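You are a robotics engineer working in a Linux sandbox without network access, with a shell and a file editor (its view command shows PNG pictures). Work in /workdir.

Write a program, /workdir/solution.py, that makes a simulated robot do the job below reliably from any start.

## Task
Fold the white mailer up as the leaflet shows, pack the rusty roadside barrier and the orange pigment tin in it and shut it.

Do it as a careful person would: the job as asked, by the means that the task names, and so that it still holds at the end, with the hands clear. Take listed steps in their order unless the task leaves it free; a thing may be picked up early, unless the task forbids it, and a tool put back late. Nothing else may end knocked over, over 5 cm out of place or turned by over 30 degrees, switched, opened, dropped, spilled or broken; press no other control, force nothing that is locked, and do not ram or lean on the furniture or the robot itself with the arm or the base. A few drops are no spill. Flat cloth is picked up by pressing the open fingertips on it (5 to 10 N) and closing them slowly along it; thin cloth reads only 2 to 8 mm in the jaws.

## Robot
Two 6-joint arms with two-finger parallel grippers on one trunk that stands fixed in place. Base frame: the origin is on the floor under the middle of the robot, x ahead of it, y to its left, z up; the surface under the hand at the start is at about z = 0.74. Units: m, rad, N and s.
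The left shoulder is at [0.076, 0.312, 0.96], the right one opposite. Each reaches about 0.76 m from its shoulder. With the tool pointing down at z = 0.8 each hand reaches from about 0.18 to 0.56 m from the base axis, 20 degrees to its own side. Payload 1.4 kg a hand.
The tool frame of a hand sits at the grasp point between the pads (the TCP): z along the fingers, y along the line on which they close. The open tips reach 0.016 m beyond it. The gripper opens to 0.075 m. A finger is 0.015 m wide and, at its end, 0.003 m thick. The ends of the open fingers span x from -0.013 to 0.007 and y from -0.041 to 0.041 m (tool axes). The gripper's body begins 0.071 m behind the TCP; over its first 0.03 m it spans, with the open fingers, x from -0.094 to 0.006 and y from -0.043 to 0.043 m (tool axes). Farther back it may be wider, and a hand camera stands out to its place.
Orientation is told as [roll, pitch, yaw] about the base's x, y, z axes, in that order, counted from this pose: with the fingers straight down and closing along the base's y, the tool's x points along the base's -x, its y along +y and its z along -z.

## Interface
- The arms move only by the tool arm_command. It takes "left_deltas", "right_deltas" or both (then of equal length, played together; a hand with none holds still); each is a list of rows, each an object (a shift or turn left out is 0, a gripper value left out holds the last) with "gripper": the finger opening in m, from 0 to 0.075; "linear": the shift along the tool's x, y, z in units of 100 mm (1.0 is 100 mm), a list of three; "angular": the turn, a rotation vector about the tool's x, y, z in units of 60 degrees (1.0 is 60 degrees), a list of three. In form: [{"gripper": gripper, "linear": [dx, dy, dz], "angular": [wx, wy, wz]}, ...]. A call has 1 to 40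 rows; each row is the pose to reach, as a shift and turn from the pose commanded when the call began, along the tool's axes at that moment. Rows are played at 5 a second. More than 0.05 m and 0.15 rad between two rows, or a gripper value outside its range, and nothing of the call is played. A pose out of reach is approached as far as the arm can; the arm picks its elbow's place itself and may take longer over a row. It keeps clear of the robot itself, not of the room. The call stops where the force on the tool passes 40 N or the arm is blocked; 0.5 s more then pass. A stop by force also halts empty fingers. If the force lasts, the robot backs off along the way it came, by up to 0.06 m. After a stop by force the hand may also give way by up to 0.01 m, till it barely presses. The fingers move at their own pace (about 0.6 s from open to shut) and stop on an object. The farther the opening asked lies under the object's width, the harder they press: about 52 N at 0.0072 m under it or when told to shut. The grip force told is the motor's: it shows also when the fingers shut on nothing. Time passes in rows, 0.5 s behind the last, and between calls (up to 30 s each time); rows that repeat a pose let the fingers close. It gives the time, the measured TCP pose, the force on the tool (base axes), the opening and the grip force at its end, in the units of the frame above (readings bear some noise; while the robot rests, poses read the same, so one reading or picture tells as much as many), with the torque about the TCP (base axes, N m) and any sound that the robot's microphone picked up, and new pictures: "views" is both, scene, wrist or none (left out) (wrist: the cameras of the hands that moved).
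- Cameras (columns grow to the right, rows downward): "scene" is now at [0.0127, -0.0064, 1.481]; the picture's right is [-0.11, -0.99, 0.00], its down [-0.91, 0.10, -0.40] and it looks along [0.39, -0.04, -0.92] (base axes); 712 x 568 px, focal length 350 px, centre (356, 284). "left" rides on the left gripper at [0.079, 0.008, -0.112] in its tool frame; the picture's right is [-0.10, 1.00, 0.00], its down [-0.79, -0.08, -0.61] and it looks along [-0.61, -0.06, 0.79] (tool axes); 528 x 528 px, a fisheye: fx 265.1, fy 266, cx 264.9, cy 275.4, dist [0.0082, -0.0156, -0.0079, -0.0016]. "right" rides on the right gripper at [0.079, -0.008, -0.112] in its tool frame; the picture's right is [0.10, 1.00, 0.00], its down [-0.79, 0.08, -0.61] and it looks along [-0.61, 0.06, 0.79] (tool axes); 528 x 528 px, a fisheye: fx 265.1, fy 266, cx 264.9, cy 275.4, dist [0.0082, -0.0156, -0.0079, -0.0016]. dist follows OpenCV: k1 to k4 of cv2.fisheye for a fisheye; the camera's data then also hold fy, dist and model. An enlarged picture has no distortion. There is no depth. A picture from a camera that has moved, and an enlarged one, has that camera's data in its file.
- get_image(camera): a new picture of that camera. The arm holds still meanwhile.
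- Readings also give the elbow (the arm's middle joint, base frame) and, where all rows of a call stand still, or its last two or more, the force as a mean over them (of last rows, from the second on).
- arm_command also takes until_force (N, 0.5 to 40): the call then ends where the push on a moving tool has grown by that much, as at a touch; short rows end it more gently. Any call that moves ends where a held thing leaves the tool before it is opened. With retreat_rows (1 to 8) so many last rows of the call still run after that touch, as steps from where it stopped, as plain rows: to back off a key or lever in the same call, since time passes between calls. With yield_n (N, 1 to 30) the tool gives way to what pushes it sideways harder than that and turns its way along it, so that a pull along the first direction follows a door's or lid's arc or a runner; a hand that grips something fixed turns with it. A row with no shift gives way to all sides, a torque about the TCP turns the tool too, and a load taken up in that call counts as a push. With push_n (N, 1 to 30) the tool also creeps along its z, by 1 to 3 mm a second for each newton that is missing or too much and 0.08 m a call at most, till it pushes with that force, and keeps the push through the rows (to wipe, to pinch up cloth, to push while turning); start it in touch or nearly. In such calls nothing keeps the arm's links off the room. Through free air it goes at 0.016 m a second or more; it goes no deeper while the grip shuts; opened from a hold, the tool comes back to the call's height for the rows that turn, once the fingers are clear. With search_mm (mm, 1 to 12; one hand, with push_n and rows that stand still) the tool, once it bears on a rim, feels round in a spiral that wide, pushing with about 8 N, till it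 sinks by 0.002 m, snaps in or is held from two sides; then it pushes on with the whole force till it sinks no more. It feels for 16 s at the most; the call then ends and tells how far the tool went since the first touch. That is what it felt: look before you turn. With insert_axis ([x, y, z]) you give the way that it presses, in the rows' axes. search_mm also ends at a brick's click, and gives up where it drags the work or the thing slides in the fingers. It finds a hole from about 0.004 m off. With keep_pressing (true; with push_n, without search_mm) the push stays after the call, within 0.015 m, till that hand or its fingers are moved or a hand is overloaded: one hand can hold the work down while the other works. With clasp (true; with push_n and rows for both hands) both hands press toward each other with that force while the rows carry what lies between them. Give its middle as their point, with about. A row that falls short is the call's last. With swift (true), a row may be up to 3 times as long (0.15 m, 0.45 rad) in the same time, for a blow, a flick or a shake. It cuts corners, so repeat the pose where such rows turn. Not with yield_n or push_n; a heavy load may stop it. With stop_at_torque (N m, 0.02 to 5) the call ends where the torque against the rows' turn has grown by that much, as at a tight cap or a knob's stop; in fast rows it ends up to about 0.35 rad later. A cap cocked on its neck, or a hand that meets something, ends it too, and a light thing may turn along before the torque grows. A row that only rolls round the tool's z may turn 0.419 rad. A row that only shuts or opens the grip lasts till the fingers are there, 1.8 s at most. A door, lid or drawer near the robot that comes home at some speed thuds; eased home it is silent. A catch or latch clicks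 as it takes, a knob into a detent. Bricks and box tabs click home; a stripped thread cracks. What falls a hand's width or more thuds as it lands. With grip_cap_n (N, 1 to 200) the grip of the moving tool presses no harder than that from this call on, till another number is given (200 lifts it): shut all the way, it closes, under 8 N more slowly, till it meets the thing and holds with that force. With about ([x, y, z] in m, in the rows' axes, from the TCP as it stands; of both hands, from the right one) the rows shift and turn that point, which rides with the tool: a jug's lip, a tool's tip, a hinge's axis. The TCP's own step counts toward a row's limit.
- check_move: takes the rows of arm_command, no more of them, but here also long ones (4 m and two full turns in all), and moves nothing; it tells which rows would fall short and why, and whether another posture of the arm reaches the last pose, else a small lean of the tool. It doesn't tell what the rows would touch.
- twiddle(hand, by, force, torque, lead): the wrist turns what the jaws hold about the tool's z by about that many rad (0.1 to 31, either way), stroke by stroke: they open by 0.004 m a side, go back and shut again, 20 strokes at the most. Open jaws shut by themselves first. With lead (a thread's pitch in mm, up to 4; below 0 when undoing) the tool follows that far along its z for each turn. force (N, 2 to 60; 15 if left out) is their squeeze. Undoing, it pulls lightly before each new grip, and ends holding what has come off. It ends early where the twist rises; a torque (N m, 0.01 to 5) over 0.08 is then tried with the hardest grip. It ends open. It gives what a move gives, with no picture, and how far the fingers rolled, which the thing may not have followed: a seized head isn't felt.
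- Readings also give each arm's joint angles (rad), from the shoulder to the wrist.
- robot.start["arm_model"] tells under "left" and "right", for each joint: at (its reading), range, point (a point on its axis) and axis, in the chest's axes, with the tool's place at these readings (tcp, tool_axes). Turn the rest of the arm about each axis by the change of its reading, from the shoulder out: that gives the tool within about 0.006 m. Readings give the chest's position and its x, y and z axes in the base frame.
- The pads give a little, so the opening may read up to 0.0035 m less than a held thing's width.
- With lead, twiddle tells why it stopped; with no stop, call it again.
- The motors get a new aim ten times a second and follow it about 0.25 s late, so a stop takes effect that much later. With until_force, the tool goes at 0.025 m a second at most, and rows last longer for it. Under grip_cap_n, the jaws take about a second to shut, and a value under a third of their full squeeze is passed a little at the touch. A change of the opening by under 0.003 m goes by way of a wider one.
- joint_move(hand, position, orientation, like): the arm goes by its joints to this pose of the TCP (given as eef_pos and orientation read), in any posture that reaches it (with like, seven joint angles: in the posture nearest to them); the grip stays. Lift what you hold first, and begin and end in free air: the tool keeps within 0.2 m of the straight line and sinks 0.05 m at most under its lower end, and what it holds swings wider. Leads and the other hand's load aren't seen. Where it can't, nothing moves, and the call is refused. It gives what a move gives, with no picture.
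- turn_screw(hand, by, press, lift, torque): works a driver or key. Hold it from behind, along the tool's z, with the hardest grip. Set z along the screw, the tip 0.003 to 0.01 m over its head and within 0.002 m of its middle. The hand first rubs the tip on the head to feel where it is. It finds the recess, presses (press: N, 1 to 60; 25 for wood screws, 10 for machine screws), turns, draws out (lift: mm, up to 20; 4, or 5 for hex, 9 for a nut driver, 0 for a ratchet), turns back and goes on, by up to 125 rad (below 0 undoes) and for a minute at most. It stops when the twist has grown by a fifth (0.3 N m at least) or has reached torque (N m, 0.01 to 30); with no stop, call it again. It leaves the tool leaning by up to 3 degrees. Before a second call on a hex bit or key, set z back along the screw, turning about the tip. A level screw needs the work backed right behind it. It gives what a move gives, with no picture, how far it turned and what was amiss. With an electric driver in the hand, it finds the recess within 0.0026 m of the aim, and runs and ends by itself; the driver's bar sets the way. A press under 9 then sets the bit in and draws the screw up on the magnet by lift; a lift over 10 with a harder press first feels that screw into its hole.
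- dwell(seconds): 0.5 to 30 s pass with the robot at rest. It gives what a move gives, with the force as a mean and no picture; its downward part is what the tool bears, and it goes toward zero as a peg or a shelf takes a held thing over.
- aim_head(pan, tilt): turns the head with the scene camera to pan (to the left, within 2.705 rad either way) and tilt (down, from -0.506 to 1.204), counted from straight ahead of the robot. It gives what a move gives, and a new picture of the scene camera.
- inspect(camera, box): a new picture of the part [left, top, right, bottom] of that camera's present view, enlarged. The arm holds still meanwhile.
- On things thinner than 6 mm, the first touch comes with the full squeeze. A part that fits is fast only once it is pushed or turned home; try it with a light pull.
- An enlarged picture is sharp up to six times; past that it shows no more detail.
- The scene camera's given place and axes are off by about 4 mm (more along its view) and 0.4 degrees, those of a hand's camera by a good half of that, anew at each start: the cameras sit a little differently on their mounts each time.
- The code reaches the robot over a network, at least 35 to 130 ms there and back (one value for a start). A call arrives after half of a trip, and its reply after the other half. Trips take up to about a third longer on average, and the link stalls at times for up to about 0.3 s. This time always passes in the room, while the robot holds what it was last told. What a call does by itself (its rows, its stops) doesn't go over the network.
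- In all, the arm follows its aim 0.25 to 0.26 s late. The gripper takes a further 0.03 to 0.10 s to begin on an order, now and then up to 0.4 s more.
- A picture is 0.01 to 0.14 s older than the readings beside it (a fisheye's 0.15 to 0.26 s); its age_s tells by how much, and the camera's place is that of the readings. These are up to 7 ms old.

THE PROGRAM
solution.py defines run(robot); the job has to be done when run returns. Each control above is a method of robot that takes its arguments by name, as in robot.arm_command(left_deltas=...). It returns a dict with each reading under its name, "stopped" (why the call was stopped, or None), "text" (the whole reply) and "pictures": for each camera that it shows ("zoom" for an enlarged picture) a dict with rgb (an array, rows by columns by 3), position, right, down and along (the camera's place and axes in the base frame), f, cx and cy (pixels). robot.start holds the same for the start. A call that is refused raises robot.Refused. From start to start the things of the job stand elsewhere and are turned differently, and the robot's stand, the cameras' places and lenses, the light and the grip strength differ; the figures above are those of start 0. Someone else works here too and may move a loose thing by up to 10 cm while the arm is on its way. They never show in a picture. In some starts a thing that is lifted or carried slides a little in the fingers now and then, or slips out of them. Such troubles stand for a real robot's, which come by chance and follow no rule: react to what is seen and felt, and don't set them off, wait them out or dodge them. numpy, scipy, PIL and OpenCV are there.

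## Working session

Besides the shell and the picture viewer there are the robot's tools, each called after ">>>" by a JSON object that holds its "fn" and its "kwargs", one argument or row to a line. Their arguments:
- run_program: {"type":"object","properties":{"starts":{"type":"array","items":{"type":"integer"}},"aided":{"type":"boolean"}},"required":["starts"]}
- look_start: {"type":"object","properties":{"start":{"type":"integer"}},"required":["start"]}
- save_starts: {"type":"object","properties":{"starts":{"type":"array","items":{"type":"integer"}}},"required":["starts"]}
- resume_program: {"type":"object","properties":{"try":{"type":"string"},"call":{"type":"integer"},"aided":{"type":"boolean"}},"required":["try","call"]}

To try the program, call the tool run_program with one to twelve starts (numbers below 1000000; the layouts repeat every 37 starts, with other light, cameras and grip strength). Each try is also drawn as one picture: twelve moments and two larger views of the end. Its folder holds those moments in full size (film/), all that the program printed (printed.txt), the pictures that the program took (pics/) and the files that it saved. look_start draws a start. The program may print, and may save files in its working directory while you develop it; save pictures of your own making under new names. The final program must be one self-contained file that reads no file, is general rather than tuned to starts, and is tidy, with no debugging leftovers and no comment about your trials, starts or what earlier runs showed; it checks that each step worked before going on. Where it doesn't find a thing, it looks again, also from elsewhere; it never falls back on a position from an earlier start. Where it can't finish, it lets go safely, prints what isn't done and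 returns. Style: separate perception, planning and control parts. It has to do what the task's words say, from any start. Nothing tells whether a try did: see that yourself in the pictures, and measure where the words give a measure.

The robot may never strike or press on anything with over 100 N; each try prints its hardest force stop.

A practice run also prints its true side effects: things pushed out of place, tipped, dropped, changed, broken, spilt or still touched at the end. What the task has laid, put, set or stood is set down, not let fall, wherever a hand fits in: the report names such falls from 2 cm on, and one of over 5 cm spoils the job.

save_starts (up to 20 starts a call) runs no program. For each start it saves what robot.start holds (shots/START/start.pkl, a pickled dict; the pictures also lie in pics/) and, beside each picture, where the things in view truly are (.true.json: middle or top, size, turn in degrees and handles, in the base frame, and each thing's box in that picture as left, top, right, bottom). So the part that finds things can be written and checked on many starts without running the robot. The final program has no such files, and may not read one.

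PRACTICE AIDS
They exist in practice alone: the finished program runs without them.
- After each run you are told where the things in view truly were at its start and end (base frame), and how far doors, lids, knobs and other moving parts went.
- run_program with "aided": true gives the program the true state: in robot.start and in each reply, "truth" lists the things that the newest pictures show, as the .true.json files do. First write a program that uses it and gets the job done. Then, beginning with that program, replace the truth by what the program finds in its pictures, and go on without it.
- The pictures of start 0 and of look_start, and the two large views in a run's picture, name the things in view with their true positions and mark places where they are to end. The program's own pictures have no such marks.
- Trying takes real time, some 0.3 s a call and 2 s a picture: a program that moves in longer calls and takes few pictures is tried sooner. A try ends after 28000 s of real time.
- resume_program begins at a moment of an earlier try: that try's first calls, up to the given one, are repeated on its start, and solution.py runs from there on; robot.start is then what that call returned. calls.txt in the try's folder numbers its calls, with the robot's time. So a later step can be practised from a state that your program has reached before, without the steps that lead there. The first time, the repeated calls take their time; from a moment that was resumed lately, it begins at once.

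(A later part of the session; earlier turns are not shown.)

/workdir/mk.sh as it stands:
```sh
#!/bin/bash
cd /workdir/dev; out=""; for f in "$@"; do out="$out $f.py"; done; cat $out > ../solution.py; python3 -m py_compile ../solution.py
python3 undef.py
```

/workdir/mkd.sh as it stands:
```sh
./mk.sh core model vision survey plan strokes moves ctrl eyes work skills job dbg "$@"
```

```bash
cd /workdir; cat dev/moves.py dev/strokes.py
```

```text
class Move:
    """A stroke whose free values are yet to be chosen; build takes the mailer and those values."""

    def __init__(self, what, build, hands=HANDS, **ranges):
        self.what, self.build, self.hands, self.ranges = what, build, hands, ranges


class Plan:
    """A move with its hand and its values; called with the mailer, it gives the stroke."""

    def __init__(self, move, hand, cost, values):
        self.move, self.hand, self.cost, self.values = move, hand, cost, values

    def __call__(self, mailer, **more):
        return self.move.build(mailer, **self.values, **more)


def through(mailer, changes):
    """The mailer's states as these changes, of creases or of its pose, are made one after the other."""
    states = [mailer]
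    for change in changes:
        states.append(states[-1].folded(change) if isinstance(change, dict) else states[-1].laid(*change))
    return between(states[1:], 15)


SPOTS = {"front": (-80, 80), "inner": (-40, 40, 0, 60), "ear": (-4, 14, 5, 8)}
GRIPS = {"front": dict(along=(-75, 75, 0, 150), out=(22, 35), pitch=(-45, 45, 0, 40)),
         "inner": dict(along=(-45, 45, 0, 60), out=(25, 38), pitch=(-45, 45, 0, 40)),
         "ear": dict(along=(-12, 16), out=(18, 38), pitch=(-55, 125)),
         "flap": dict(along=(-55, 55, 0, 80), out=(28, 42), pitch=(-50, 50, 0, 40)),
         "wing": dict(along=(-24, -10), out=(26, 42), pitch=(20, 100))}


def pinch_move(name, hands=HANDS):
    def build(mailer, along, **values):
        beside_notch = np.sign(along) * (24 + 0.7 * np.abs(along)) if name == "front" else along
        return pinch_stroke(mailer, name, 48, beside_notch, **values)
    return Move(f"the edge of the {name}", build, hands, along=SPOTS[name.split()[-1]], pitch=(-35, 35, 0, 12), flip=FLIP)


def bend_move(name, changes, press=3.0, hands=HANDS, touch=(), lever=None, bearing=None, **ranges):
    def build(mailer, **values):
        return grip_stroke(mailer, through(mailer, changes), name, press=press, touch=touch, lever=lever,
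                           bearing=bearing, **values)
    return Move("the " + name, build, hands, **{**GRIPS[name.split()[-1]], **ranges}, flip=FLIP)


def back_ear_move(side):
    ear = side + " back ear"
    return bend_move(ear, [{ear: 60}, {ear: 154}, {ear: 95}], out=(20, 32), pitch=(-55, 55, 0, 45))


def back_wall_move(side, angle):
    ear = side + " back ear"
    return bend_move(ear, [{ear: 88}, {"back": angle}, {"back": sprung_back(angle) + 3}], 6.0, lever="back")


def front_ear_move(side):
    ear = side + " front ear"

    def build(mailer, **values):
        changes = [{ear: mailer[ear], "front": 88}, {ear: 160}, {ear: 90}, {"front": 90}]
        return grip_stroke(mailer, through(mailer, changes), ear, press=4.0, bearing=(0, -61.5), **values)
    return Move("the " + ear, build, along=(-8, 6), out=(28, 42), pitch=(55, 125, 90, 25), flip=FLIP)


def side_move(side):
    wall, inner = side + " wall", side + " inner"
    return bend_move(inner, [{inner: 55}, {wall: 25, inner: 65}, {wall: 60, inner: 58}, {wall: 84, inner: 44},
                             {wall: 44, inner: 46}], 1.0, [side], (side + " back ear", side + " front ear"), wall)


def flatten_move(hand):
    return Move("the front wall", lambda mailer, **values: flatten_stroke(mailer, "front", **values), [hand],
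                along=(-70, 70, 0, 60), out=(44, 48), pitch=(-30, 30, 0, 15), flip=FLIP)


def roll_move(side):
    return Move(f"the {side} roll", lambda mailer, **values: roll_stroke(mailer, side, **values), [side],
                along=(-30, 20), pitch=(0, 50), tilt=(46, 60, 56, 6))


def pin_move(hand, states=(), x=(-20, 62)):
    side = 1 if hand == "right" else -1
    return Move("the floor", lambda mailer, x, **values: pin_stroke([mailer, *states], side * x, **values), [hand],
                x=x, y=(-25, 50), lean_x=(-35, 35, 0, 20), lean_y=(-35, 35, 0, 20), roll=(-180, 180))


def side_pin_move(hand, states=()):
    return pin_move(hand, states, (110, 152))


def clamp_move(hand, states=()):
    wall = hand + " wall"
    return Move("the " + wall, lambda mailer, **values: clamp_stroke([mailer, *states], wall, **values), [hand],
                along=(-30, 25), out=(25, 42), pitch=(10, 60, 25, 25), flip=FLIP)


def front_clamp_move(hand, states=()):
    way = 1 if hand == "right" else -1

    def build(mailer, along, lean, **values):
        return clamp_stroke([mailer, *states], "front", way * along, pitch=-way * lean, **values)
    return Move("the front", build, [hand], along=(-20, 45, 15, 40), out=(28, 40), lean=(10, 52, 35, 25), flip=FLIP)


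def prop_move(hand, states=()):
    """Holds the back wall upright, and the mailer to the table, by a back ear."""
    ear = hand + " back ear"

    def build(mailer, **values):
        upright = through(mailer, [{ear: 88}, {"back": 90}])
        stroke = grip_stroke(mailer, upright + upright[-1:], ear, press=6.0, lever="back", bearing=(0, 61.5), **values)
        stroke["lead"].pop()
        held = stroke["lead"][-1]
        stroke["stay"] = [Step(held.p, held.R, (0, 0, 0), 0, state, held.touch) for state in (held.mailer, *states)]
        return stroke
    return Move("the " + ear, build, [hand], along=(-5, 18), out=(25, 42), pitch=(20, 80, 60, 25), flip=FLIP)


def slide_move(mailer, name, way):
    """Slides the mailer by a raised panel; the front wall is stood up on the way."""
    held = max(mailer[name], 62)
    changes = [{name: held}, {name: max(held, 90)}, *way[:-1:3], way[-1], {name: max(mailer[name], 54)}]
    return bend_move(name, changes, **({"pitch": (-55, 125)} if "ear" in name else {}))


def flap_move(angle):
    """Bends the flap with the lid led back a little, so that the hand needn't point upward."""
    return bend_move("flap", [{}, {"lid": -12, "flap": angle}, {"lid": -2, "flap": sprung_back(angle) + 3}], 5.0, bearing=(0, 55))


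def reopen_move():
    return bend_move("flap", [{}, {"lid": -15, "flap": 75}, {"lid": 5, "flap": 60}], 3.0, bearing=(0, 30))


def wing_move(side, angle):
    wing = side + " wing"
    return bend_move(wing, [{}, {wing: angle}, {wing: sprung_back(angle) + 3}], 5.0, [side], bearing=(0, 55))


def wing_flat_move(side):
    wing = side + " wing"
    return Move("the " + wing, lambda mailer, **values: wing_stroke(mailer, wing, **values), [side],
                along=(-28, 0), pitch=(10, 55, 25, 25), flip=FLIP)


def tuck_move(hand):
    way = 1 if hand == "right" else -1

    def build(mailer, tilt, **values):
        return tuck_stroke(mailer, pitch=-way * tilt, **values)
    return Move("the flap", build, [hand], along=(-20, 20, 0, 10), tilt=(5, 40, 22, 12), lean=(0, 35, 0, 25), flip=FLIP)


def backstop_move(hand, states=()):
    way = 1 if hand == "right" else -1

    def build(mailer, along, lean, **values):
        return backstop_stroke([mailer, *states], way * along, -way * lean, **values)
    return Move("the back wall", build, [hand], along=(-15, 30, 0, 15), lean=(15, 65, 40, 30), away=(10, 40, 15, 25), flip=FLIP)


def shut_move():
    return Move("the lid", shut_stroke, x=(-40, 40, 0, 30), out=(85, 105), lean_x=(-30, 30, 0, 20),
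                lean_y=(-30, 15, 0, 20), roll=(-180, 180))


def carry_move(room, name, place, heading, height, **ranges):
    """Carries one of the goods to place(mailer, **values), the barrier so that it lies along heading(mailer)."""
    def build(mailer, turn, end, lean, tip_back=0.0, width=None, **values):
        good = room.blocks[name]
        if name == "barrier":
            turn, end = np.degrees(good.yaw) + 180 * (turn > 0), heading(mailer) + 180 * (end > 0)
        return carry_stroke(mailer, name, good, place(mailer, **values), turn, end, lean, height, tip_back, width)
    return Move("the " + name, build, HANDS[::-1], turn=(-180, 180), end=(-180, 180), lean=(-35, 35, 0, 15), **ranges)


def aside_move(room, name, pose):
    return carry_move(room, name, lambda mailer: np.r_[pose[:2], TABLE], lambda mailer: pose[2], 34)


PACKING = {"barrier": dict(x=(-1, 1), y=(17, 27, 23, 3), tip_back=(0, 20, 0, 12)),
           "tin": dict(x=(-35, 35, 0, 40), y=(-29, -22, -26, 2))}


def pack_move(room, name):
    return carry_move(room, name, lambda mailer, x, y: mailer.at(x, y, 3), lambda mailer: mailer.yaw, 88, **PACKING[name])


TIP = (1, 0, 16)
FLIP = (-1, 1)
LENGTHS = {"front": 65.4, "inner": 64.6, "wing": 56.5, "flap": 60.5, "ear": 58.7, "lid": 150.0}


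def between(states, step=12.0):
    """These states of the mailer with others between, no more than so many degrees or millimetres apart."""
    way = [states[0]]
    for a, b in zip(states[:-1], states[1:]):
        change = max(np.degrees(np.abs(b.angles - a.angles).sum() + np.linalg.norm(rotvec(b.R @ a.R.T))),
                     np.linalg.norm(b.origin - a.origin) / MM / 2)
        count = max(1, int(np.ceil(change / step)))
        way += [a.toward(b, (i + 1) / count) for i in range(count)]
    return way


def flat_on(mailer, name, pitch, flip, lean=0.0):
    """Tool axes with the pads flat on a panel folded farther by the lean, pointing at its crease but for the pitch."""
    along, out, inside = mailer.axes(name)
    c, s = column(cosd(lean)), column(sind(lean))
    out, inside = c * out + s * inside, c * inside - s * out
    return tool_frame(column(sind(pitch)) * along - column(cosd(pitch)) * out, column(np.sign(flip)) * inside)


def drawn_back(step, distances, opening, mailer=None, touch=None):
    return [Step(step.p - step.R[..., 2] * d * MM, step.R, (0, 0, 0), opening, mailer or step.mailer,
                 step.touch if touch is None else touch) for d in distances]


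def lowest_corner(R):
    return 1 + 5 * np.clip(-R[..., 2, 0] / 0.15, -1, 1)


def pinch_stroke(mailer, name, turn, along, pitch, flip, held=None, gap=2.5, press=26.0):
    """Pinches a panel that lies low between its edge and its crease, and tips it up about the inner fingertip."""
    parent, rest = PANELS[INDEX[name]].parent, mailer[name]
    flat = mailer.folded({name: 0})
    touch = ("table", "footing", name, parent, PANELS[INDEX[parent]].parent or parent)
    edge = LENGTHS[name.split()[-1]] * cosd(rest)
    gap = max(gap, (OPEN - edge) / 2 - 2)

    def step(lean, height, opening, state, push=0.0, share=1.0, speed=0.05):
        R = flat_on(mailer.folded({name: 90 + lean}), name, pitch, flip)
        inner = edge + gap - OPEN if opening == OPEN else edge - opening
        place = flat.on(name, along, inner + (1 - share) * opening / 2, height + 1.5)
        return Step(place, R, vector(lowest_corner(R), share * np.sign(flip) * opening / 2, 16), opening, state,
                    touch, -push * UP, speed)
    tips = [step(lean, 0, held or OPEN - 2 * gap, mailer.folded({name: rest + lean}), press,
                 speed=0.003 if 0 < lean < 3 and rest < 5 else 0.03)
            for lean in (-2, *np.linspace(2, turn, 5))]
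    after = mailer.folded({name: sprung_back(rest + turn)})
    return {"hover": [step(-3, 30 + 65 * sind(rest), OPEN, mailer), step(-3, 8, OPEN, mailer)],
            "land": [step(-3, 0, OPEN, mailer, speed=0.02), step(-3, -1, OPEN, mailer, press, 0.45, 0.03)],
            "tip": tips,
            "leave": [step(turn, 1, OPEN, after), step(turn / 2, 15, OPEN, after, speed=0.1),
                      step(-3, 30 + 65 * sind(after[name]), OPEN, after, speed=0.1)]}


def turning_force(state, crease, rest, place):
    """The push at this place that holds a crease at its angle."""
    _, out, inside = state.axes(crease)
    way = np.cross(np.cross(out, inside), np.mean(np.reshape(place, (-1, 3)), 0) - state.on(crease, 0, 0))
    return way / (way @ way) * crease_moment(crease, rest, state[crease])


def grip_stroke(rest, states, name, along, out, pitch, flip, press=0.0, touch=(), lever=None, bearing=None):
    """Takes a raised panel between the pads, leads it through these states and lets go in the last.

    While a crease turns, the hand presses down with so many newtons, at the grip or at the bearing (X, Y).
    The lever is a crease that is turned by a push rather than by the pads' hold.
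    """
    touch = (name, *touch)

    def step(state, force=0.0, aside=0.0):
        place = state.on(name, along, out, aside)
        push = turning_force(state, lever, rest[lever], place) if lever and force else 0
        return Step(place, flat_on(state, name, pitch, flip), TIP, 0, state, touch, push - force * UP,
                    moment=np.cross(state.at(*bearing) - place, -force * UP) if bearing else (0, 0, 0))
    span = LENGTHS[name.split()[-1]]
    corners = rest.on(name, np.array([-25, 25, 0]), np.array([span, span, 30]))
    astray = (corners - states[0].on(name, 0, 0)) @ states[0].axes(name)[2] / MM
    forces = [0.0] + [press * np.any(a.angles != b.angles) for a, b in zip(states[:-2], states[1:])] + [0.0]
    return {"reach": drawn_back(step(states[0], aside=(astray.min() + astray.max()) / 2), (55, 35, 15, 0),
                                min(np.ptp(astray) + 28, OPEN), rest),
            "lead": [step(state, force) for state, force in zip(states, forces)],
            "leave": drawn_back(step(states[-1]), (0, 25, 50), 32)}


def flatten_stroke(mailer, name, along, out, pitch, flip, start=72, end=178):
    """Leads a wall upright in a grip, presses it on down with the outer fingertip and lets it come back."""
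    rest, after = mailer[name], sprung_back(end)

    def step(angle, rested):
        state, slant = mailer.folded({name: angle}), angle - 88
        opening = 3 + (LENGTHS[name] + 8 - np.min(out)) * sind(slant)
        R = flat_on(mailer.folded({name: 88}), name, pitch * (1 - slant / 180), flip)
        place = state.on(name, along, out, -1.5)
        push = turning_force(state, name, rested, place)
        if rested == rest:
            push = push + state.axes(name)[2] * np.interp(angle, (88, 100, 140, 170), (0, 2.5, 3.5, 13))
        return Step(place, R, vector(1, -np.sign(flip) * opening / 2, 16), opening, state,
                    (name, "floor", "table"), push)
    up = grip_stroke(mailer, [mailer.folded({name: a}) for a in (start, 88)], name, along, out, pitch, flip)
    ease = [step(a, after) for a in np.linspace(end, after, 5)[1:]]
    return {"reach": up["reach"], "lead": up["lead"], "press": [step(a, rest) for a in np.linspace(88, end, 7)[1:]],
            "ease": ease, "leave": drawn_back(ease[-1], (0, 25, 55), 36)}


def leaning(mailer, lean_x, lean_y, roll):
    """Tool axes with the hand leaning toward the mailer's X and Y, and the jaws turned from its X."""
    z = -mailer.way(np.tan(np.radians(lean_x)), np.tan(np.radians(lean_y)), 1.0)
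    return tool_frame(z, mailer.way(cosd(roll), sind(roll)))


def pin_stroke(states, x, y, lean_x, lean_y, roll, press=20.0):
    """Presses the floor to the table with shut fingertips while the mailer goes through these states."""
    R = leaning(states[0], lean_x, lean_y, roll)
    flat = [name for name in ("floor", "back", "left wall", "right wall") if all(s[name] < 5 for s in states)]

    def step(state, height, push=0.0, speed=0.08):
        return Step(state.at(x, y, 3 + height), R, vector(lowest_corner(R), 0, 16), 0, state, ("table", *flat),
                    -push * UP, speed)
    return {"hover": drawn_back(step(states[0], 8), (60, 25, 0), 0),
            "land": [step(states[0], 0, 0, 0.02), step(states[0], -1, press, 0.03)],
            "stay": [step(state, -1, press) for state in states[1:]],
            "leave": drawn_back(step(states[-1], 5), (0, 25, 60), 0)}


def clamp_stroke(states, name, along, out, pitch, flip, press=8.0):
    """Holds the mailer to the table by a wall that is locked, while it goes through these states."""
    mailer, side = states[0], name.split()[0]
    R, place = flat_on(mailer, name, pitch, flip), mailer.on(name, along, out, 3.4 * (side in HANDS))
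    touch = [panel for panel in INDEX if panel.startswith(side) and "wing" not in panel]

    def step(state, force=0.0):
        return Step(place, R, TIP, 0, state, touch, -force * UP, moment=0.7 * np.cross(mailer.origin - place, -force * UP))
    return {"hover": drawn_back(step(mailer), (70, 45, 20, 0), 34), "land": [step(mailer), step(mailer, press)],
            "stay": [step(state, press) for state in states[1:]],
            "leave": [step(states[-1])] + drawn_back(step(states[-1]), (0, 30, 70), 34)}


def roll_stroke(mailer, side, along, pitch, tilt, seat=15.0, press=27.0):
    """Pushes a side wall up and its inner wall over with one fingertip, while the other comes to back the wall.

    Then the hand slides down till its body bears on the roll, whose tabs go home at a light squeeze.
    """
    wall, top, roll = (f"{side} {part}" for part in ("wall", "top", "inner"))
    touch = wall, top, roll, side + " front ear", side + " back ear"
    flip = 1 if side == "right" else -1
    low, rest = mailer[wall], mailer[roll]

    def step(raised, rolled, lean, opening, out=39, push=(0, 0)):
        over = max(rolled - 140, 0) * 2.25
        state = mailer.folded({wall: raised, top: over, roll: rolled - over})
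        return Step(state.on(roll, along, out, -1.5), flat_on(state, wall, pitch, flip, 90 - lean - raised),
                    vector(5, flip * opening / 2, 16), opening, state, touch,
                    push[0] * mailer.way(-flip, 0) - push[1] * UP, 0.05)
    home = mailer.folded({wall: 90, top: 90, roll: 90})

    def seated(height, force=0.0, opening=12):
        return Step(home.on(wall, seat - 63.5, 66.5 + height, 3.2), flat_on(home, wall, 46.5, flip), (3, 0, -71),
                    opening, home, (*touch, "floor", "table", *(name + "!" for name in (*touch, "front"))),
                    -force * UP, 0.03)
    return {"reach": drawn_back(step(low, rest, tilt, 20, 17), (45, 28, 12, 0), 20),
            "over": [step(low + 18, rest + 4, tilt, 20, 18, (1.5, 0)), step(low / 3 + 46, rest + 8, tilt, 34, 26, (1.5, 0)),
                     step(70, rest + 10, tilt / 2 + 23, 48, 33, (1.5, 0)), step(83, rest / 2 + 42, 45, 60, 38, (1.5, 0.5)),
                     step(88, 92, 34, 51, push=(2, 1.5)), step(88, 110, 16, 42, push=(2, 3)),
                     step(88, 128, 0, 35, push=(1.5, 3.5))],
            "home": [step(89, total, 0, opening, push=(1.5, 4)) for total, opening in ((145, 27), (162, 19), (175, 13))],
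            "seat": [seated(14, 3), seated(3, 4), seated(2, press / 2), seated(0, press)],
            "leave": [seated(height, opening=26) for height in (8, 40, 85)]}


def leading_corner(R, way):
    return 1 + 6 * np.clip(R[..., 0] @ way / 0.15, -1, 1)


def wing_stroke(mailer, name, along, pitch, flip, out=36.0):
    """Pushes a wing over with one fingertip, while the other goes behind the lid, and pinches it flat."""
    rest, flat = mailer[name], mailer.folded({name: 0})
    R, (_, outward, inside) = flat_on(flat, name, pitch, flip), flat.axes(name)

    def step(angle, clear, rested=rest, lift=0.0):
        state = mailer.folded({name: angle})
        place, thick = state.on(name, along, out, -1.5 - lift), 3 * (angle < 85)
        opening = max(out * sind(angle) - (1.5 + lift) * cosd(angle) + 1.5 + clear - thick, 0)
        push = turning_force(state, name, rested, place)
        return Step(place, R, vector(leading_corner(R, -outward), np.sign(flip) * (opening / 2 + thick), 16), opening,
                    state, (name, "lid"), push - inside * min(push @ inside, 0), 0.04)
    first, last = step(rest, 12, lift=7), step(95, 9, 95, 6)
    return {"reach": drawn_back(first, (50, 25, 0), first.opening),
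            "close": [step(angle, clear) for angle, clear in ((rest + 12, 10), (85, 8), (105, 5), (128, 2), (152, 0), (178, -4))],
            "leave": [step(160, 6, 160, 3), step(128, 8, 128, 4), *drawn_back(last, (0, 25, 45), last.opening)]}


def tuck_stroke(mailer, along, pitch, flip, lean, out=40.0, narrow=44):
    """One fingertip bends the flap under; the other lands on the lid and brings it down till the flap is in."""
    start, rest, across = mailer.ajar, mailer["flap"], mailer.way(1, 0)

    def pose(state, place, finger, slope, opening, push):
        span, down = mailer.way(0, cosd(slope), sind(slope)), mailer.way(0, sind(slope), -cosd(slope))
        R = tool_frame(column(cosd(pitch)) * down + column(sind(pitch)) * across, column(np.sign(flip)) * span)
        return Step(place + column(along) * across * MM, R,
                    vector(leading_corner(R, -UP), finger * np.sign(flip) * opening / 2, 16), opening, state,
                    ("flap", "lid"), push, 0.04)

    def on_flap(elevation, flap, slope, opening, lift=0.0):
        state = mailer.lid_at(elevation, flap)
        place = state.on("flap", 0, out + max(100 - flap, 0) / 8, -1.5 - lift)
        push = turning_force(state, "flap", rest, place) + state.axes("lid")[2] * 1.2 * (opening == narrow)
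        return pose(state, place, -1, slope, opening, push)

    def astride(elevation, flap=113):
        depth = out * sind(flap) + 1.5 - 1.5 * cosd(flap)
        return on_flap(elevation, flap, max(np.degrees(np.arcsin(depth / narrow)) - elevation, 0), narrow)

    def on_lid(elevation, slope, force, lift=0.0):
        state = mailer.lid_at(elevation, 100)
        return pose(state, state.on("lid", 0, 62, -1.5 - lift), 1, slope, 66, mailer.way(0, -force / 4, -force))
    return {"reach": drawn_back(on_flap(start, rest, lean, 60, 7), (45, 20, 0), 60),
            "close": [on_flap(start - 2, rest + 4, lean, 60), on_flap(start - 8, (rest + 104) / 2, lean / 2, 60),
                      on_flap(start - 10, 100, 0, 60), astride(start - 14, 108),
                      *(astride(e) for e in np.linspace(start - 14, 23, 7)[1:])],
            "leave": [on_lid(19, 18, 3), on_lid(12, 4, 4), *(on_lid(12, 4, 0, lift) for lift in (6, 30, 70))]}


def backstop_stroke(states, along, pitch, flip, away):
    """Puts the back of an open fingertip behind the back wall, while the mailer goes through these states."""
    wall = states[0].folded({"back": 85})
    flat, inside = flat_on(wall, "back", pitch, flip), wall.axes("back")[2]
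    R = tool_frame(flat[..., 2] + column(np.tan(np.radians(away))) * inside, flat[..., 1])

    def step(state, gap):
        return Step(wall.on("back", along, 42, -4.5 - gap), R, vector(1, np.sign(flip) * OPEN / 2, 16), OPEN, state,
                    ("back", "lid"), speed=0.04)
    return {"hover": drawn_back(step(states[0], 18), (35, 15, 0), OPEN, touch=()), "land": [step(states[0], 3)],
            "stay": [step(state, 3) for state in states[1:]],
            "leave": drawn_back(step(states[-1], 14), (0, 20, 45), OPEN, touch=())}


def shut_stroke(mailer, x, out, lean_x, lean_y, roll, press=1.5):
    """Presses the lid down with shut fingertips."""
    R, start = leaning(mailer, lean_x, lean_y, roll), mailer.ajar

    def step(elevation, height, push=0.0, speed=0.03):
        state = mailer.lid_at(elevation, 88 + elevation / 2)
        return Step(state.on("lid", x, out, -1.5 - height), R, vector(lowest_corner(R), 0, 16), 0, state,
                    ("lid", "flap"), -push * UP, speed)
    return {"reach": drawn_back(step(start, 10), (50, 20, 0), 0),
            "close": [step(start, 0), step(start / 2 + 1, 0, press / 2), step(2, 0, press)],
            "leave": [step(2, 3), step(0, 25, speed=0.08), step(0, 70, speed=0.1)]}


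def carry_stroke(mailer, name, good, place, turn, end, lean, height, tip_back=0.0, width=None):
    """Takes one of the goods from above and sets it down at a place; turn and end are the hand's headings there.

    The hand leans along its pads all the while, and toward the mailer's front by tip_back at the end.
    """
    width, clear = width or GOODS[name][1] / MM, 4.0 * (name == "tin")

    def step(spot, heading, raised, opening, back=0.0, push=0.0, speed=0.08):
        ahead = vector(cosd(heading), sind(heading), 0)
        down = -UP - column(np.tan(np.radians(lean))) * ahead + column(np.tan(np.radians(back))) * mailer.way(0, 1)
        R = tool_frame(down, np.cross(UP, ahead))
        up = clear + raised + np.abs(R[..., 2, 1]) * width / 2
        return Step(spot + column(up) * UP * MM, R, vector(lowest_corner(R), 0, 16), opening, mailer,
                    (name, "table", "floor"), -push * UP, speed)
    source, held, wide = good.centre - good.half[2] * UP, width - 8, width + 24
    return {"hover": [step(source, turn, max(height, 55), wide)],
            "reach": [step(source, turn, 14, wide), step(source, turn, 0, wide, push=3.0 * (clear == 0), speed=0.03)],
            "lift": [step(source, turn, 8, held, speed=0.03), step(source, turn, height, held)],
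            "back": [step(source, turn, 8, held), step(source, turn, 0, held, speed=0.02),
                     step(source, turn, 0, wide), step(source, turn, height, wide)],
            "set": [step(place, end, height, held, tip_back), step(place, end, 10, held, tip_back, speed=0.05),
                    step(place, end, 0, held, tip_back, 1.0, 0.02)],
            "leave": [step(place, end, raised, width + 12, tip_back) for raised in (0, 25, max(height, 55))]}
```

```bash
cd /workdir; cat dev/model.py dev/ctrl.py
```

```text
CARD = 0.003


def arc(centre, radius, start, end, count=6):
    a = np.radians(np.linspace(start, end, count))
    return list(zip(centre[0] + radius * np.cos(a), centre[1] + radius * np.sin(a)))


def mirrored(half):
    """The whole of a line that is given on its +X side."""
    return half + [(-x, y) for x, y in half[::-1]]


class Panel:
    """A stiff piece of the blank: its crease and its cut edges, in millimetres on the flat blank."""

    def __init__(self, name, parent, pivot, outward, cuts, outline=None):
        self.name, self.parent = name, parent
        self.pivot = np.r_[pivot, 0.0] / 1000
        self.outward = np.r_[outward, 0.0]
        self.axis = np.cross(self.outward, UP)
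        self.along = np.abs(self.axis) * (-1 if outward[0] and pivot[1] > 0 else 1)
        self.outline = np.array(outline or cuts[0], float) / 1000
        self.cuts = [np.array(c, float) / 1000 for c in cuts]
        self.corner = self.outline.min(0)
        size = np.ceil((self.outline.max(0) - self.corner) * 2000).astype(int) + 1
        self.mask = np.zeros(size[::-1], np.uint8)
        cv2.fillPoly(self.mask, [np.round((self.outline - self.corner) * 2000).astype(np.int32)], 1)

    def holds(self, xy):
        i = np.round((xy - self.corner) * 2000).astype(int)
        inside = ((i >= 0) & (i < self.mask.shape[::-1])).all(-1)
        inside[inside] = self.mask[i[inside][:, 1], i[inside][:, 0]] > 0
        return inside


def blank_panels():
    """X runs along the front wall, Y toward the lid, from the middle of the floor."""
    front_edge = mirrored([(94.8, -126.9)] + arc((0, -126.9), 10.8, 0, 75, 4))
    panels = [
        Panel("floor", None, (0, 0), (1, 0), [], mirrored([(98.3, -61.5), (98.3, 61.5)])),
        Panel("front", "floor", (0, -61.5), (0, -1), [front_edge], front_edge + [(-94.8, -61.5), (94.8, -61.5)]),
        Panel("back", "floor", (0, 61.5), (0, 1), [], mirrored([(94.8, 61.5), (94.8, 126.5)])),
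        Panel("lid", "back", (0, 126.5), (0, 1), [], mirrored([(87.5, 126.5), (87.5, 246.5)])),
        Panel("flap", "lid", (0, 246.5), (0, 1), [mirrored([(83.1, 248.5)] + arc((61.1, 285), 22, 0, 90))]),
    ]
    for side, s in (("left", -1), ("right", 1)):
        def line(points, t=1):
            return [(s * x, t * y) for x, y in points]

        def both(points):
            return line(points) + line(points[::-1], -1)
        for end, t in (("front", -1), ("back", 1)):
            ear = line([(97, 65), (149.5, 65), (153.5, 69), (153.5, 109), (128.5, 122.8), (97, 124.8)], t)
            panels.append(Panel(f"{side} {end} ear", end, (s * 94.8, t * 94.5), (s, 0), [ear],
                                line([(94.8, 65)], t) + ear + line([(94.8, 125)], t)))
        inner = both([(170.1, 59), (234.7, 56.3)])
        rim = line([(171, 59), (234.7, 56.3), (234.7, 45)])
        wing = line([(89, 129.5), (104, 134.4), (120, 146.3), (133, 162), (144, 181), (144, 221.2), (89, 241)])
        panels += [
            Panel(side + " wall", "floor", (s * 98.3, 0), (s, 0),
                  [line([(99, 63.3), (163.3, 63.3)], t) for t in (1, -1)], both([(98.3, 63.3), (163.3, 63.3)])),
            Panel(side + " top", side + " wall", (s * 163.3, 0), (s, 0), [], both([(163.3, 59), (170.1, 59)])),
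            Panel(side + " inner", side + " top", (s * 170.1, 0), (s, 0),
                  [rim, both([(234.7, 19)]), [(x, -y) for x, y in rim]], inner),
            Panel(side + " wing", "lid", (s * 87.5, 185), (s, 0), [wing],
                  line([(87.5, 129)]) + wing + line([(87.5, 242)])),
        ]
    return panels


PANELS = blank_panels()
INDEX = {p.name: i for i, p in enumerate(PANELS)}


def ancestry():
    table = np.zeros((len(PANELS), len(PANELS)), bool)
    for i, p in enumerate(PANELS[1:], 1):
        table[i] = table[INDEX[p.parent]]
        table[i, i] = True
    return table


CARRIED_BY = ancestry()


class Mailer:
    """Where the floor lies and how far each crease is folded; frames take the flat blank to each panel's place."""

    def __init__(self, origin, R, angles=None):
        self.origin, self.R = np.array(origin, float), np.array(R, float)
        self.angles = np.zeros(len(PANELS)) if angles is None else np.array(angles, float)
        self.yaw = np.degrees(np.arctan2(self.R[1, 0], self.R[0, 0]))
        self.frames = [(self.R, self.origin + self.R[:, 2] * CARD / 2)]
        for p, angle in zip(PANELS[1:], self.angles[1:]):
            R, t = self.frames[INDEX[p.parent]]
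            fold = rot(p.axis, angle)
            self.frames.append((R @ fold, t + R @ (p.pivot - fold @ p.pivot)))

    def __getitem__(self, name):
        return float(np.degrees(self.angles[INDEX[name]]))

    def folded(self, changes):
        angles = self.angles.copy()
        for name, degrees in changes.items():
            angles[INDEX[name]] = np.radians(degrees)
        return Mailer(self.origin, self.R, angles)

    @property
    def ajar(self):
        """How many degrees the lid is short of shut."""
        return 180 - self["back"] - self["lid"]

    def lid_at(self, ajar, flap):
        return self.folded({"lid": 180 - self["back"] - ajar, "flap": flap})

    def latched(self, side):
        return self[side + " wall"] > 80 and self[side + " top"] > 70

    def locked(self):
        """The creases that a side holds fast once it is rolled in, with their angles."""
        angles = {}
        for side in filter(self.latched, HANDS):
            angles.update({name: 90 for name in INDEX if name.startswith(side) and "wing" not in name}, front=86, back=87)
        return angles

    def encloses(self, points, margin=0.0):
        """Whether these points lie over the floor, by so many millimetres, with walls round them."""
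        x, y, _ = np.moveaxis(np.abs((points - self.origin) @ self.R) / MM, -1, 0)
        return (x < 90 - margin) & (y < 60 - margin) & all(map(self.latched, HANDS))

    def laid(self, x, y, yaw):
        return Mailer([x, y, TABLE], rot(UP, np.radians(yaw)), self.angles)

    def toward(self, other, share):
        turn = cv2.Rodrigues(rotvec(other.R @ self.R.T) * share)[0]
        return Mailer(self.origin + share * (other.origin - self.origin), turn @ self.R,
                      self.angles + share * (other.angles - self.angles))

    def at(self, x, y, z=0.0):
        """The point so many millimetres from the floor's middle, in the mailer's axes."""
        return self.origin + self.way(x, y, z) * MM

    def way(self, x, y, z=0.0):
        return vector(x, y, z) @ self.R.T

    def axes(self, name):
        """A panel's directions: along its crease (with X, or Y, or down once it stands), away from it, and inside."""
        panel, R = PANELS[INDEX[name]], self.frames[INDEX[name]][0]
        return R @ panel.along, R @ panel.outward, R[:, 2]

    def on(self, name, along, out, inside=0.0):
        """The point so many millimetres from the middle of a panel's crease, in the panel's directions."""
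        R, t = self.frames[INDEX[name]]
        return t + R @ PANELS[INDEX[name]].pivot + vector(along, out, inside) @ np.array(self.axes(name)) * MM


def sprung_back(folded):
    """The angle at which a crease comes to rest after it was folded so far."""
    return max(0.0, 0.6 * (folded - 16))


def crease_moment(name, rest, angle):
    """What it takes (N m) to hold a crease that rested at one angle at another."""
    panel = PANELS[INDEX[name]]
    length = np.ptp(panel.outline @ panel.axis[:2])
    rest = max(rest, 0.0)
    return (1.3 if "wall" in name else 0.7) * length * np.clip((angle - rest) / (rest / 1.5 + 16), 0, 1)


def rim_of(mailer):
    """Points round all the panels."""
    rims = [np.linspace(p.outline, np.roll(p.outline, 1, 0), 4 if len(p.outline) < 8 else 1, endpoint=False)
            for p in PANELS]
    return np.vstack([rim.reshape(-1, 2) @ R[:, :2].T + t for rim, (R, t) in zip(rims, mailer.frames)])


class Arm:
    """What is known of one arm: its errors, its last command and the true angles that this aims at."""

    def __init__(self, hand, reading):
        self.hand, self.kin = hand, Kinematics(hand)
        self.offsets = np.zeros(6)
        self.trim, self.drag, self.torque, self.shift = np.zeros(6), np.zeros(6), np.zeros(6), np.zeros(3)
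        self.read(reading)
        self.aim, self.target, self.opening, self.adrift = self.pose, self.angles(), min(self.width, OPEN), True

    def read(self, reading):
        self.pose = np.array(reading[self.hand + "_eef_pos"]), from_rpy(reading[self.hand + "_orientation"])
        self.measured = self.kin.inverse(*self.pose)[0]
        self.width = reading[self.hand + "_grip_width"] / MM
        self.force = np.array(reading[self.hand + "_force"])

    def reoffset(self, offsets):
        self.target, self.offsets = self.target + offsets - self.offsets, offsets

    def angles(self):
        return self.measured + self.offsets + self.kin.sag(self.measured) - self.kin.FLEX * self.torque

    def place(self, tip=(0, 0, 0)):
        p, R = self.kin.forward(self.angles())[:2]
        return p + self.shift + R @ tip * MM

    def lag(self):
        """How far the hand is from where it was to go."""
        return np.linalg.norm(self.kin.forward(self.target)[0] + self.shift - self.place())

    def command(self, q, torque):
        """The pose to ask for, so that the soft joints come to rest at q under this load."""
        self.drag = np.clip(self.drag + (q - self.target) / 0.002, -1, 1)
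        self.target, self.torque = q, torque
        give = torque * (1 / self.kin.STIFFNESS + self.kin.FLEX) + self.kin.FRICTION * self.drag + self.trim
        return self.kin.forward(q - self.offsets - self.kin.sag(q - self.offsets) + give)[:2]

    def goal(self, step):
        """The angles and the torques for a step; a push is eased where the wrist would lag too far behind its aim."""
        q = self.kin.inverse(step.p - self.shift, step.R)[0]
        torque = self.kin.torques(q, step.tip, step.push, step.moment)
        lag = np.linalg.norm(torque / self.kin.STIFFNESS @ self.kin.forward(q)[3])
        return q, torque / max(1.0, lag / 0.375), step.opening, step.speed


def bridged(rows):
    """The rows after the first, with more between those that lie too far apart to be played."""
    dense = []
    for (p0, R0, _), (p1, R1, opening) in zip(rows[:-1], rows[1:]):
        turn = rotvec(R1 @ R0.T)
        count = 1 + int(max(np.linalg.norm(p1 - p0) / 0.048, np.linalg.norm(turn) / 0.145))
        dense += [(p0 + share * (p1 - p0), cv2.Rodrigues(share * turn)[0] @ R0, opening)
                  for share in np.arange(1, count + 1) / count]
    return dense


class Hands:
    """Plays steps on the arms."""

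    def __init__(self, robot):
        self.robot, self.reply, self.clicks = robot, robot.start, 0
        self.arms = {hand: Arm(hand, robot.start) for hand in HANDS}

    def __getitem__(self, hand):
        return self.arms[hand]

    def play(self, hand, rows, **options):
        """Rows are (position, axes, opening). Tells whether all of them ran."""
        arm = self[hand]
        rows = bridged([(*arm.aim, arm.opening)] + rows)
        for first in range(0, len(rows), 40):
            part, (p0, R0) = rows[first:first + 40], arm.aim
            options[hand + "_deltas"] = [{"gripper": float(opening * MM), "linear": (R0.T @ (p - p0) * 10).tolist(),
                                          "angular": (rotvec(R0.T @ R) * 3 / np.pi).tolist()} for p, R, opening in part]
            self.reply = self.robot.arm_command(**options)
            self.clicks += self.reply["text"].count("click")
            for each in self.arms.values():
                each.read(self.reply)
            *arm.aim, arm.opening = part[-1]
            if self.reply["stopped"] or "out of reach" in self.reply["text"]:
                arm.torque = np.zeros(6)
                arm.aim, arm.target, arm.adrift = arm.pose, arm.angles(), True
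                return False
        return True

    def run(self, hand, goals, **options):
        """Goals are (angles, torques, opening, speed)."""
        arm, rows = self[hand], []
        for q, torque, opening, speed in goals:
            ends = np.array([arm.target + arm.torque / arm.kin.STIFFNESS, q + torque / arm.kin.STIFFNESS])
            p, R = arm.kin.forward(np.linspace(*ends, 9))[:2]
            shift = 8 * np.linalg.norm(np.diff(p, axis=0), axis=1).max()
            turn = 8 * np.linalg.norm(rotvec(R[1:] @ R[:-1].transpose(0, 2, 1)), axis=1).max()
            count = max(1, int(np.ceil(max(shift / (0.2 * speed), turn / min(0.1, 2 * speed)))))
            legs = zip(np.linspace(arm.target, q, count + 1)[1:], np.linspace(arm.torque, torque, count + 1)[1:])
            rows += [(*arm.command(*leg), opening) for leg in legs]
        return self.play(hand, rows, **options)

    def follow(self, hand, steps, **options):
        return self.run(hand, [self[hand].goal(step) for step in steps], **options)

    def insist(self, hand, steps, **options):
        """Follows steps that may well be stopped on the way, each to its end."""
        for step in steps:
            any(self.follow(hand, [step], **options) for _ in range(3))

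    def steer(self, hand, steps, within=0.016):
        """Follows steps in contact, and adds what one falls short by to the next; gives how many were reached."""
        arm = self[hand]
        for reached, step in enumerate(steps):
            done = self.follow(hand, [step])
            tell(JJ, hand, "steer")
            if not done or arm.lag() > within:
                return reached
            arm.trim = np.clip(arm.trim + 0.7 * (arm.target - arm.angles()), -arm.kin.TRIM, arm.kin.TRIM)
        return len(steps)

    def travel(self, hand, way, opening):
        """Goes through free air by these joint angles."""
        arm = self[hand]
        arm.trim = np.zeros(6)
        done = self.run(hand, [(q, np.zeros(6), opening, 0.16) for q in way + way[-1:]])
        if done and (arm.adrift or np.abs(arm.angles() - arm.target).max() > 0.03):
            arm.aim, arm.adrift = arm.kin.forward(arm.measured + arm.kin.FRICTION * arm.drag)[:2], False
            arm.target = arm.angles()
            done = self.run(hand, [(way[-1], np.zeros(6), opening, 0.16)])
        return done

    def settle(self, hand, within=0.001):
        """Works off what the joints' friction leaves of the last move in free air."""
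        arm = self[hand]
        for _ in range(3):
            miss = arm.target - arm.angles()
            if arm.lag() < within:
                break
            off = np.abs(miss) > 0.0012
            arm.trim = arm.trim + 0.8 * np.clip(miss, -0.02, 0.02) * off
            arm.drag = np.where(off, np.clip(arm.drag + 1.2 * np.sign(miss), -1, 1), arm.drag)
            self.play(hand, [(*arm.command(arm.target, arm.torque), arm.opening)])

    def anchor(self, hand, step):
        """Takes a hand that has made contact to be where this step has it."""
        arm = self[hand]
        arm.shift = arm.shift + step.p + step.R @ step.tip - arm.place(step.tip / MM)

    def squeeze(self, hand, opening, force=200):
        """Moves the fingers alone and gives the width that they come to."""
        self.play(hand, [(*self[hand].aim, opening)] * 2, grip_cap_n=force)
        return self[hand].width
```

```bash
cd /workdir; ./mkd.sh e27; ls /tmp/dry2; OMP_NUM_THREADS=1 WHY=50 timeout 500 python3 dev/dry.py 2 right 2>&1 | tail -30
```

```text
aside.pkl
edges.pkl
ends.pkl
front.pkl
right.pkl
#2 table [ 0.27 -0.48  0.42] front=90 back=90 Lfe=90 Lbe=88 Linner=54 Rfe=90 Rbe=90 Rwall=90 Rtop=90 Rinner=90 @380,80,-90
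 left: Rwall:R167 @[0.38 0.08] -90
hover:  cam/trunk:-1.5,  cam/trunk:-0.3,  finger/front:0.1,  finger/front:0.0
land:  finger/front:0.0,  finger/front:0.0
stay:  finger/front:0.0,  finger/front:0.0,  finger/front:0.0,  finger/front:0.0,  finger/front:0.0,  finger/front:0.0,  finger/front:0.0,  finger/front:0.0,  finger/front:0.0,  finger/front:0.0,  finger/front:0.0,  finger/front:0.0
leave:  finger/front:0.0,  finger/front:0.0,  finger/front:0.0,  cam/trunk:-1.5
  !! STUCK no hand can get at the right wall
  !! again
>(0.36,0.08,-97) front:L0 >(0.38,0.08,-90) front:L0 Rwall:R159 @[0.38 0.08] -90
hover:  cam/trunk:-1.4,  cam/trunk:-0.1, ., .
land: ., .
stay: ., ., ., ., ., ., ., ., ., ., ., .
leave: ., .,  cam/trunk:0.7,  cam/trunk:-1.4
  !! STUCK no hand can get at the right wall
  !! again
>(0.37,0.12,-90) front:L0 >(0.38,0.08,-90) front:L0 Rwall:R165 @[0.38 0.08] -90
hover:  cam/trunk:-1.5,  cam/trunk:-0.2, ., .
land: ., .
stay: ., ., ., ., ., ., ., ., ., ., ., .
leave: ., .,  cam/trunk:0.5,  cam/trunk:-1.5
  !! STUCK no hand can get at the right wall
  !! again
>(0.37,0.08,-78) front:L0 >(0.38,0.08,-90) front:L0 Rwall:R156 @[0.38 0.08] -90
hover:  cam/trunk:-1.3,  cam/trunk:-0.1,  finger/front:0.3,  finger/front:0.6
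land:  finger/front:0.6,  finger/front:0.6
stay:  finger/front:0.6,  finger/front:0.6,  finger/front:0.6,  finger/front:0.6,  finger/front:0.6,  finger/front:0.6,  finger/front:0.6,  finger/front:0.6,  finger/front:0.6,  finger/front:0.6,  finger/front:0.6,  finger/front:0.6
leave:  finger/front:0.6,  finger/front:0.6,  finger/front:0.4,  cam/trunk:-1.3
  !! STUCK no hand can get at the right wall
  !! again
>(0.40,0.10,-90) front:L0 FAIL Stuck("the left wall doesn't come up") front=90 back=90 Lfe=90 Lbe=88 Linner=54 Rfe=90 Rbe=90 Rwall=90 Rtop=90 Rinner=90 @401,103,-90
```

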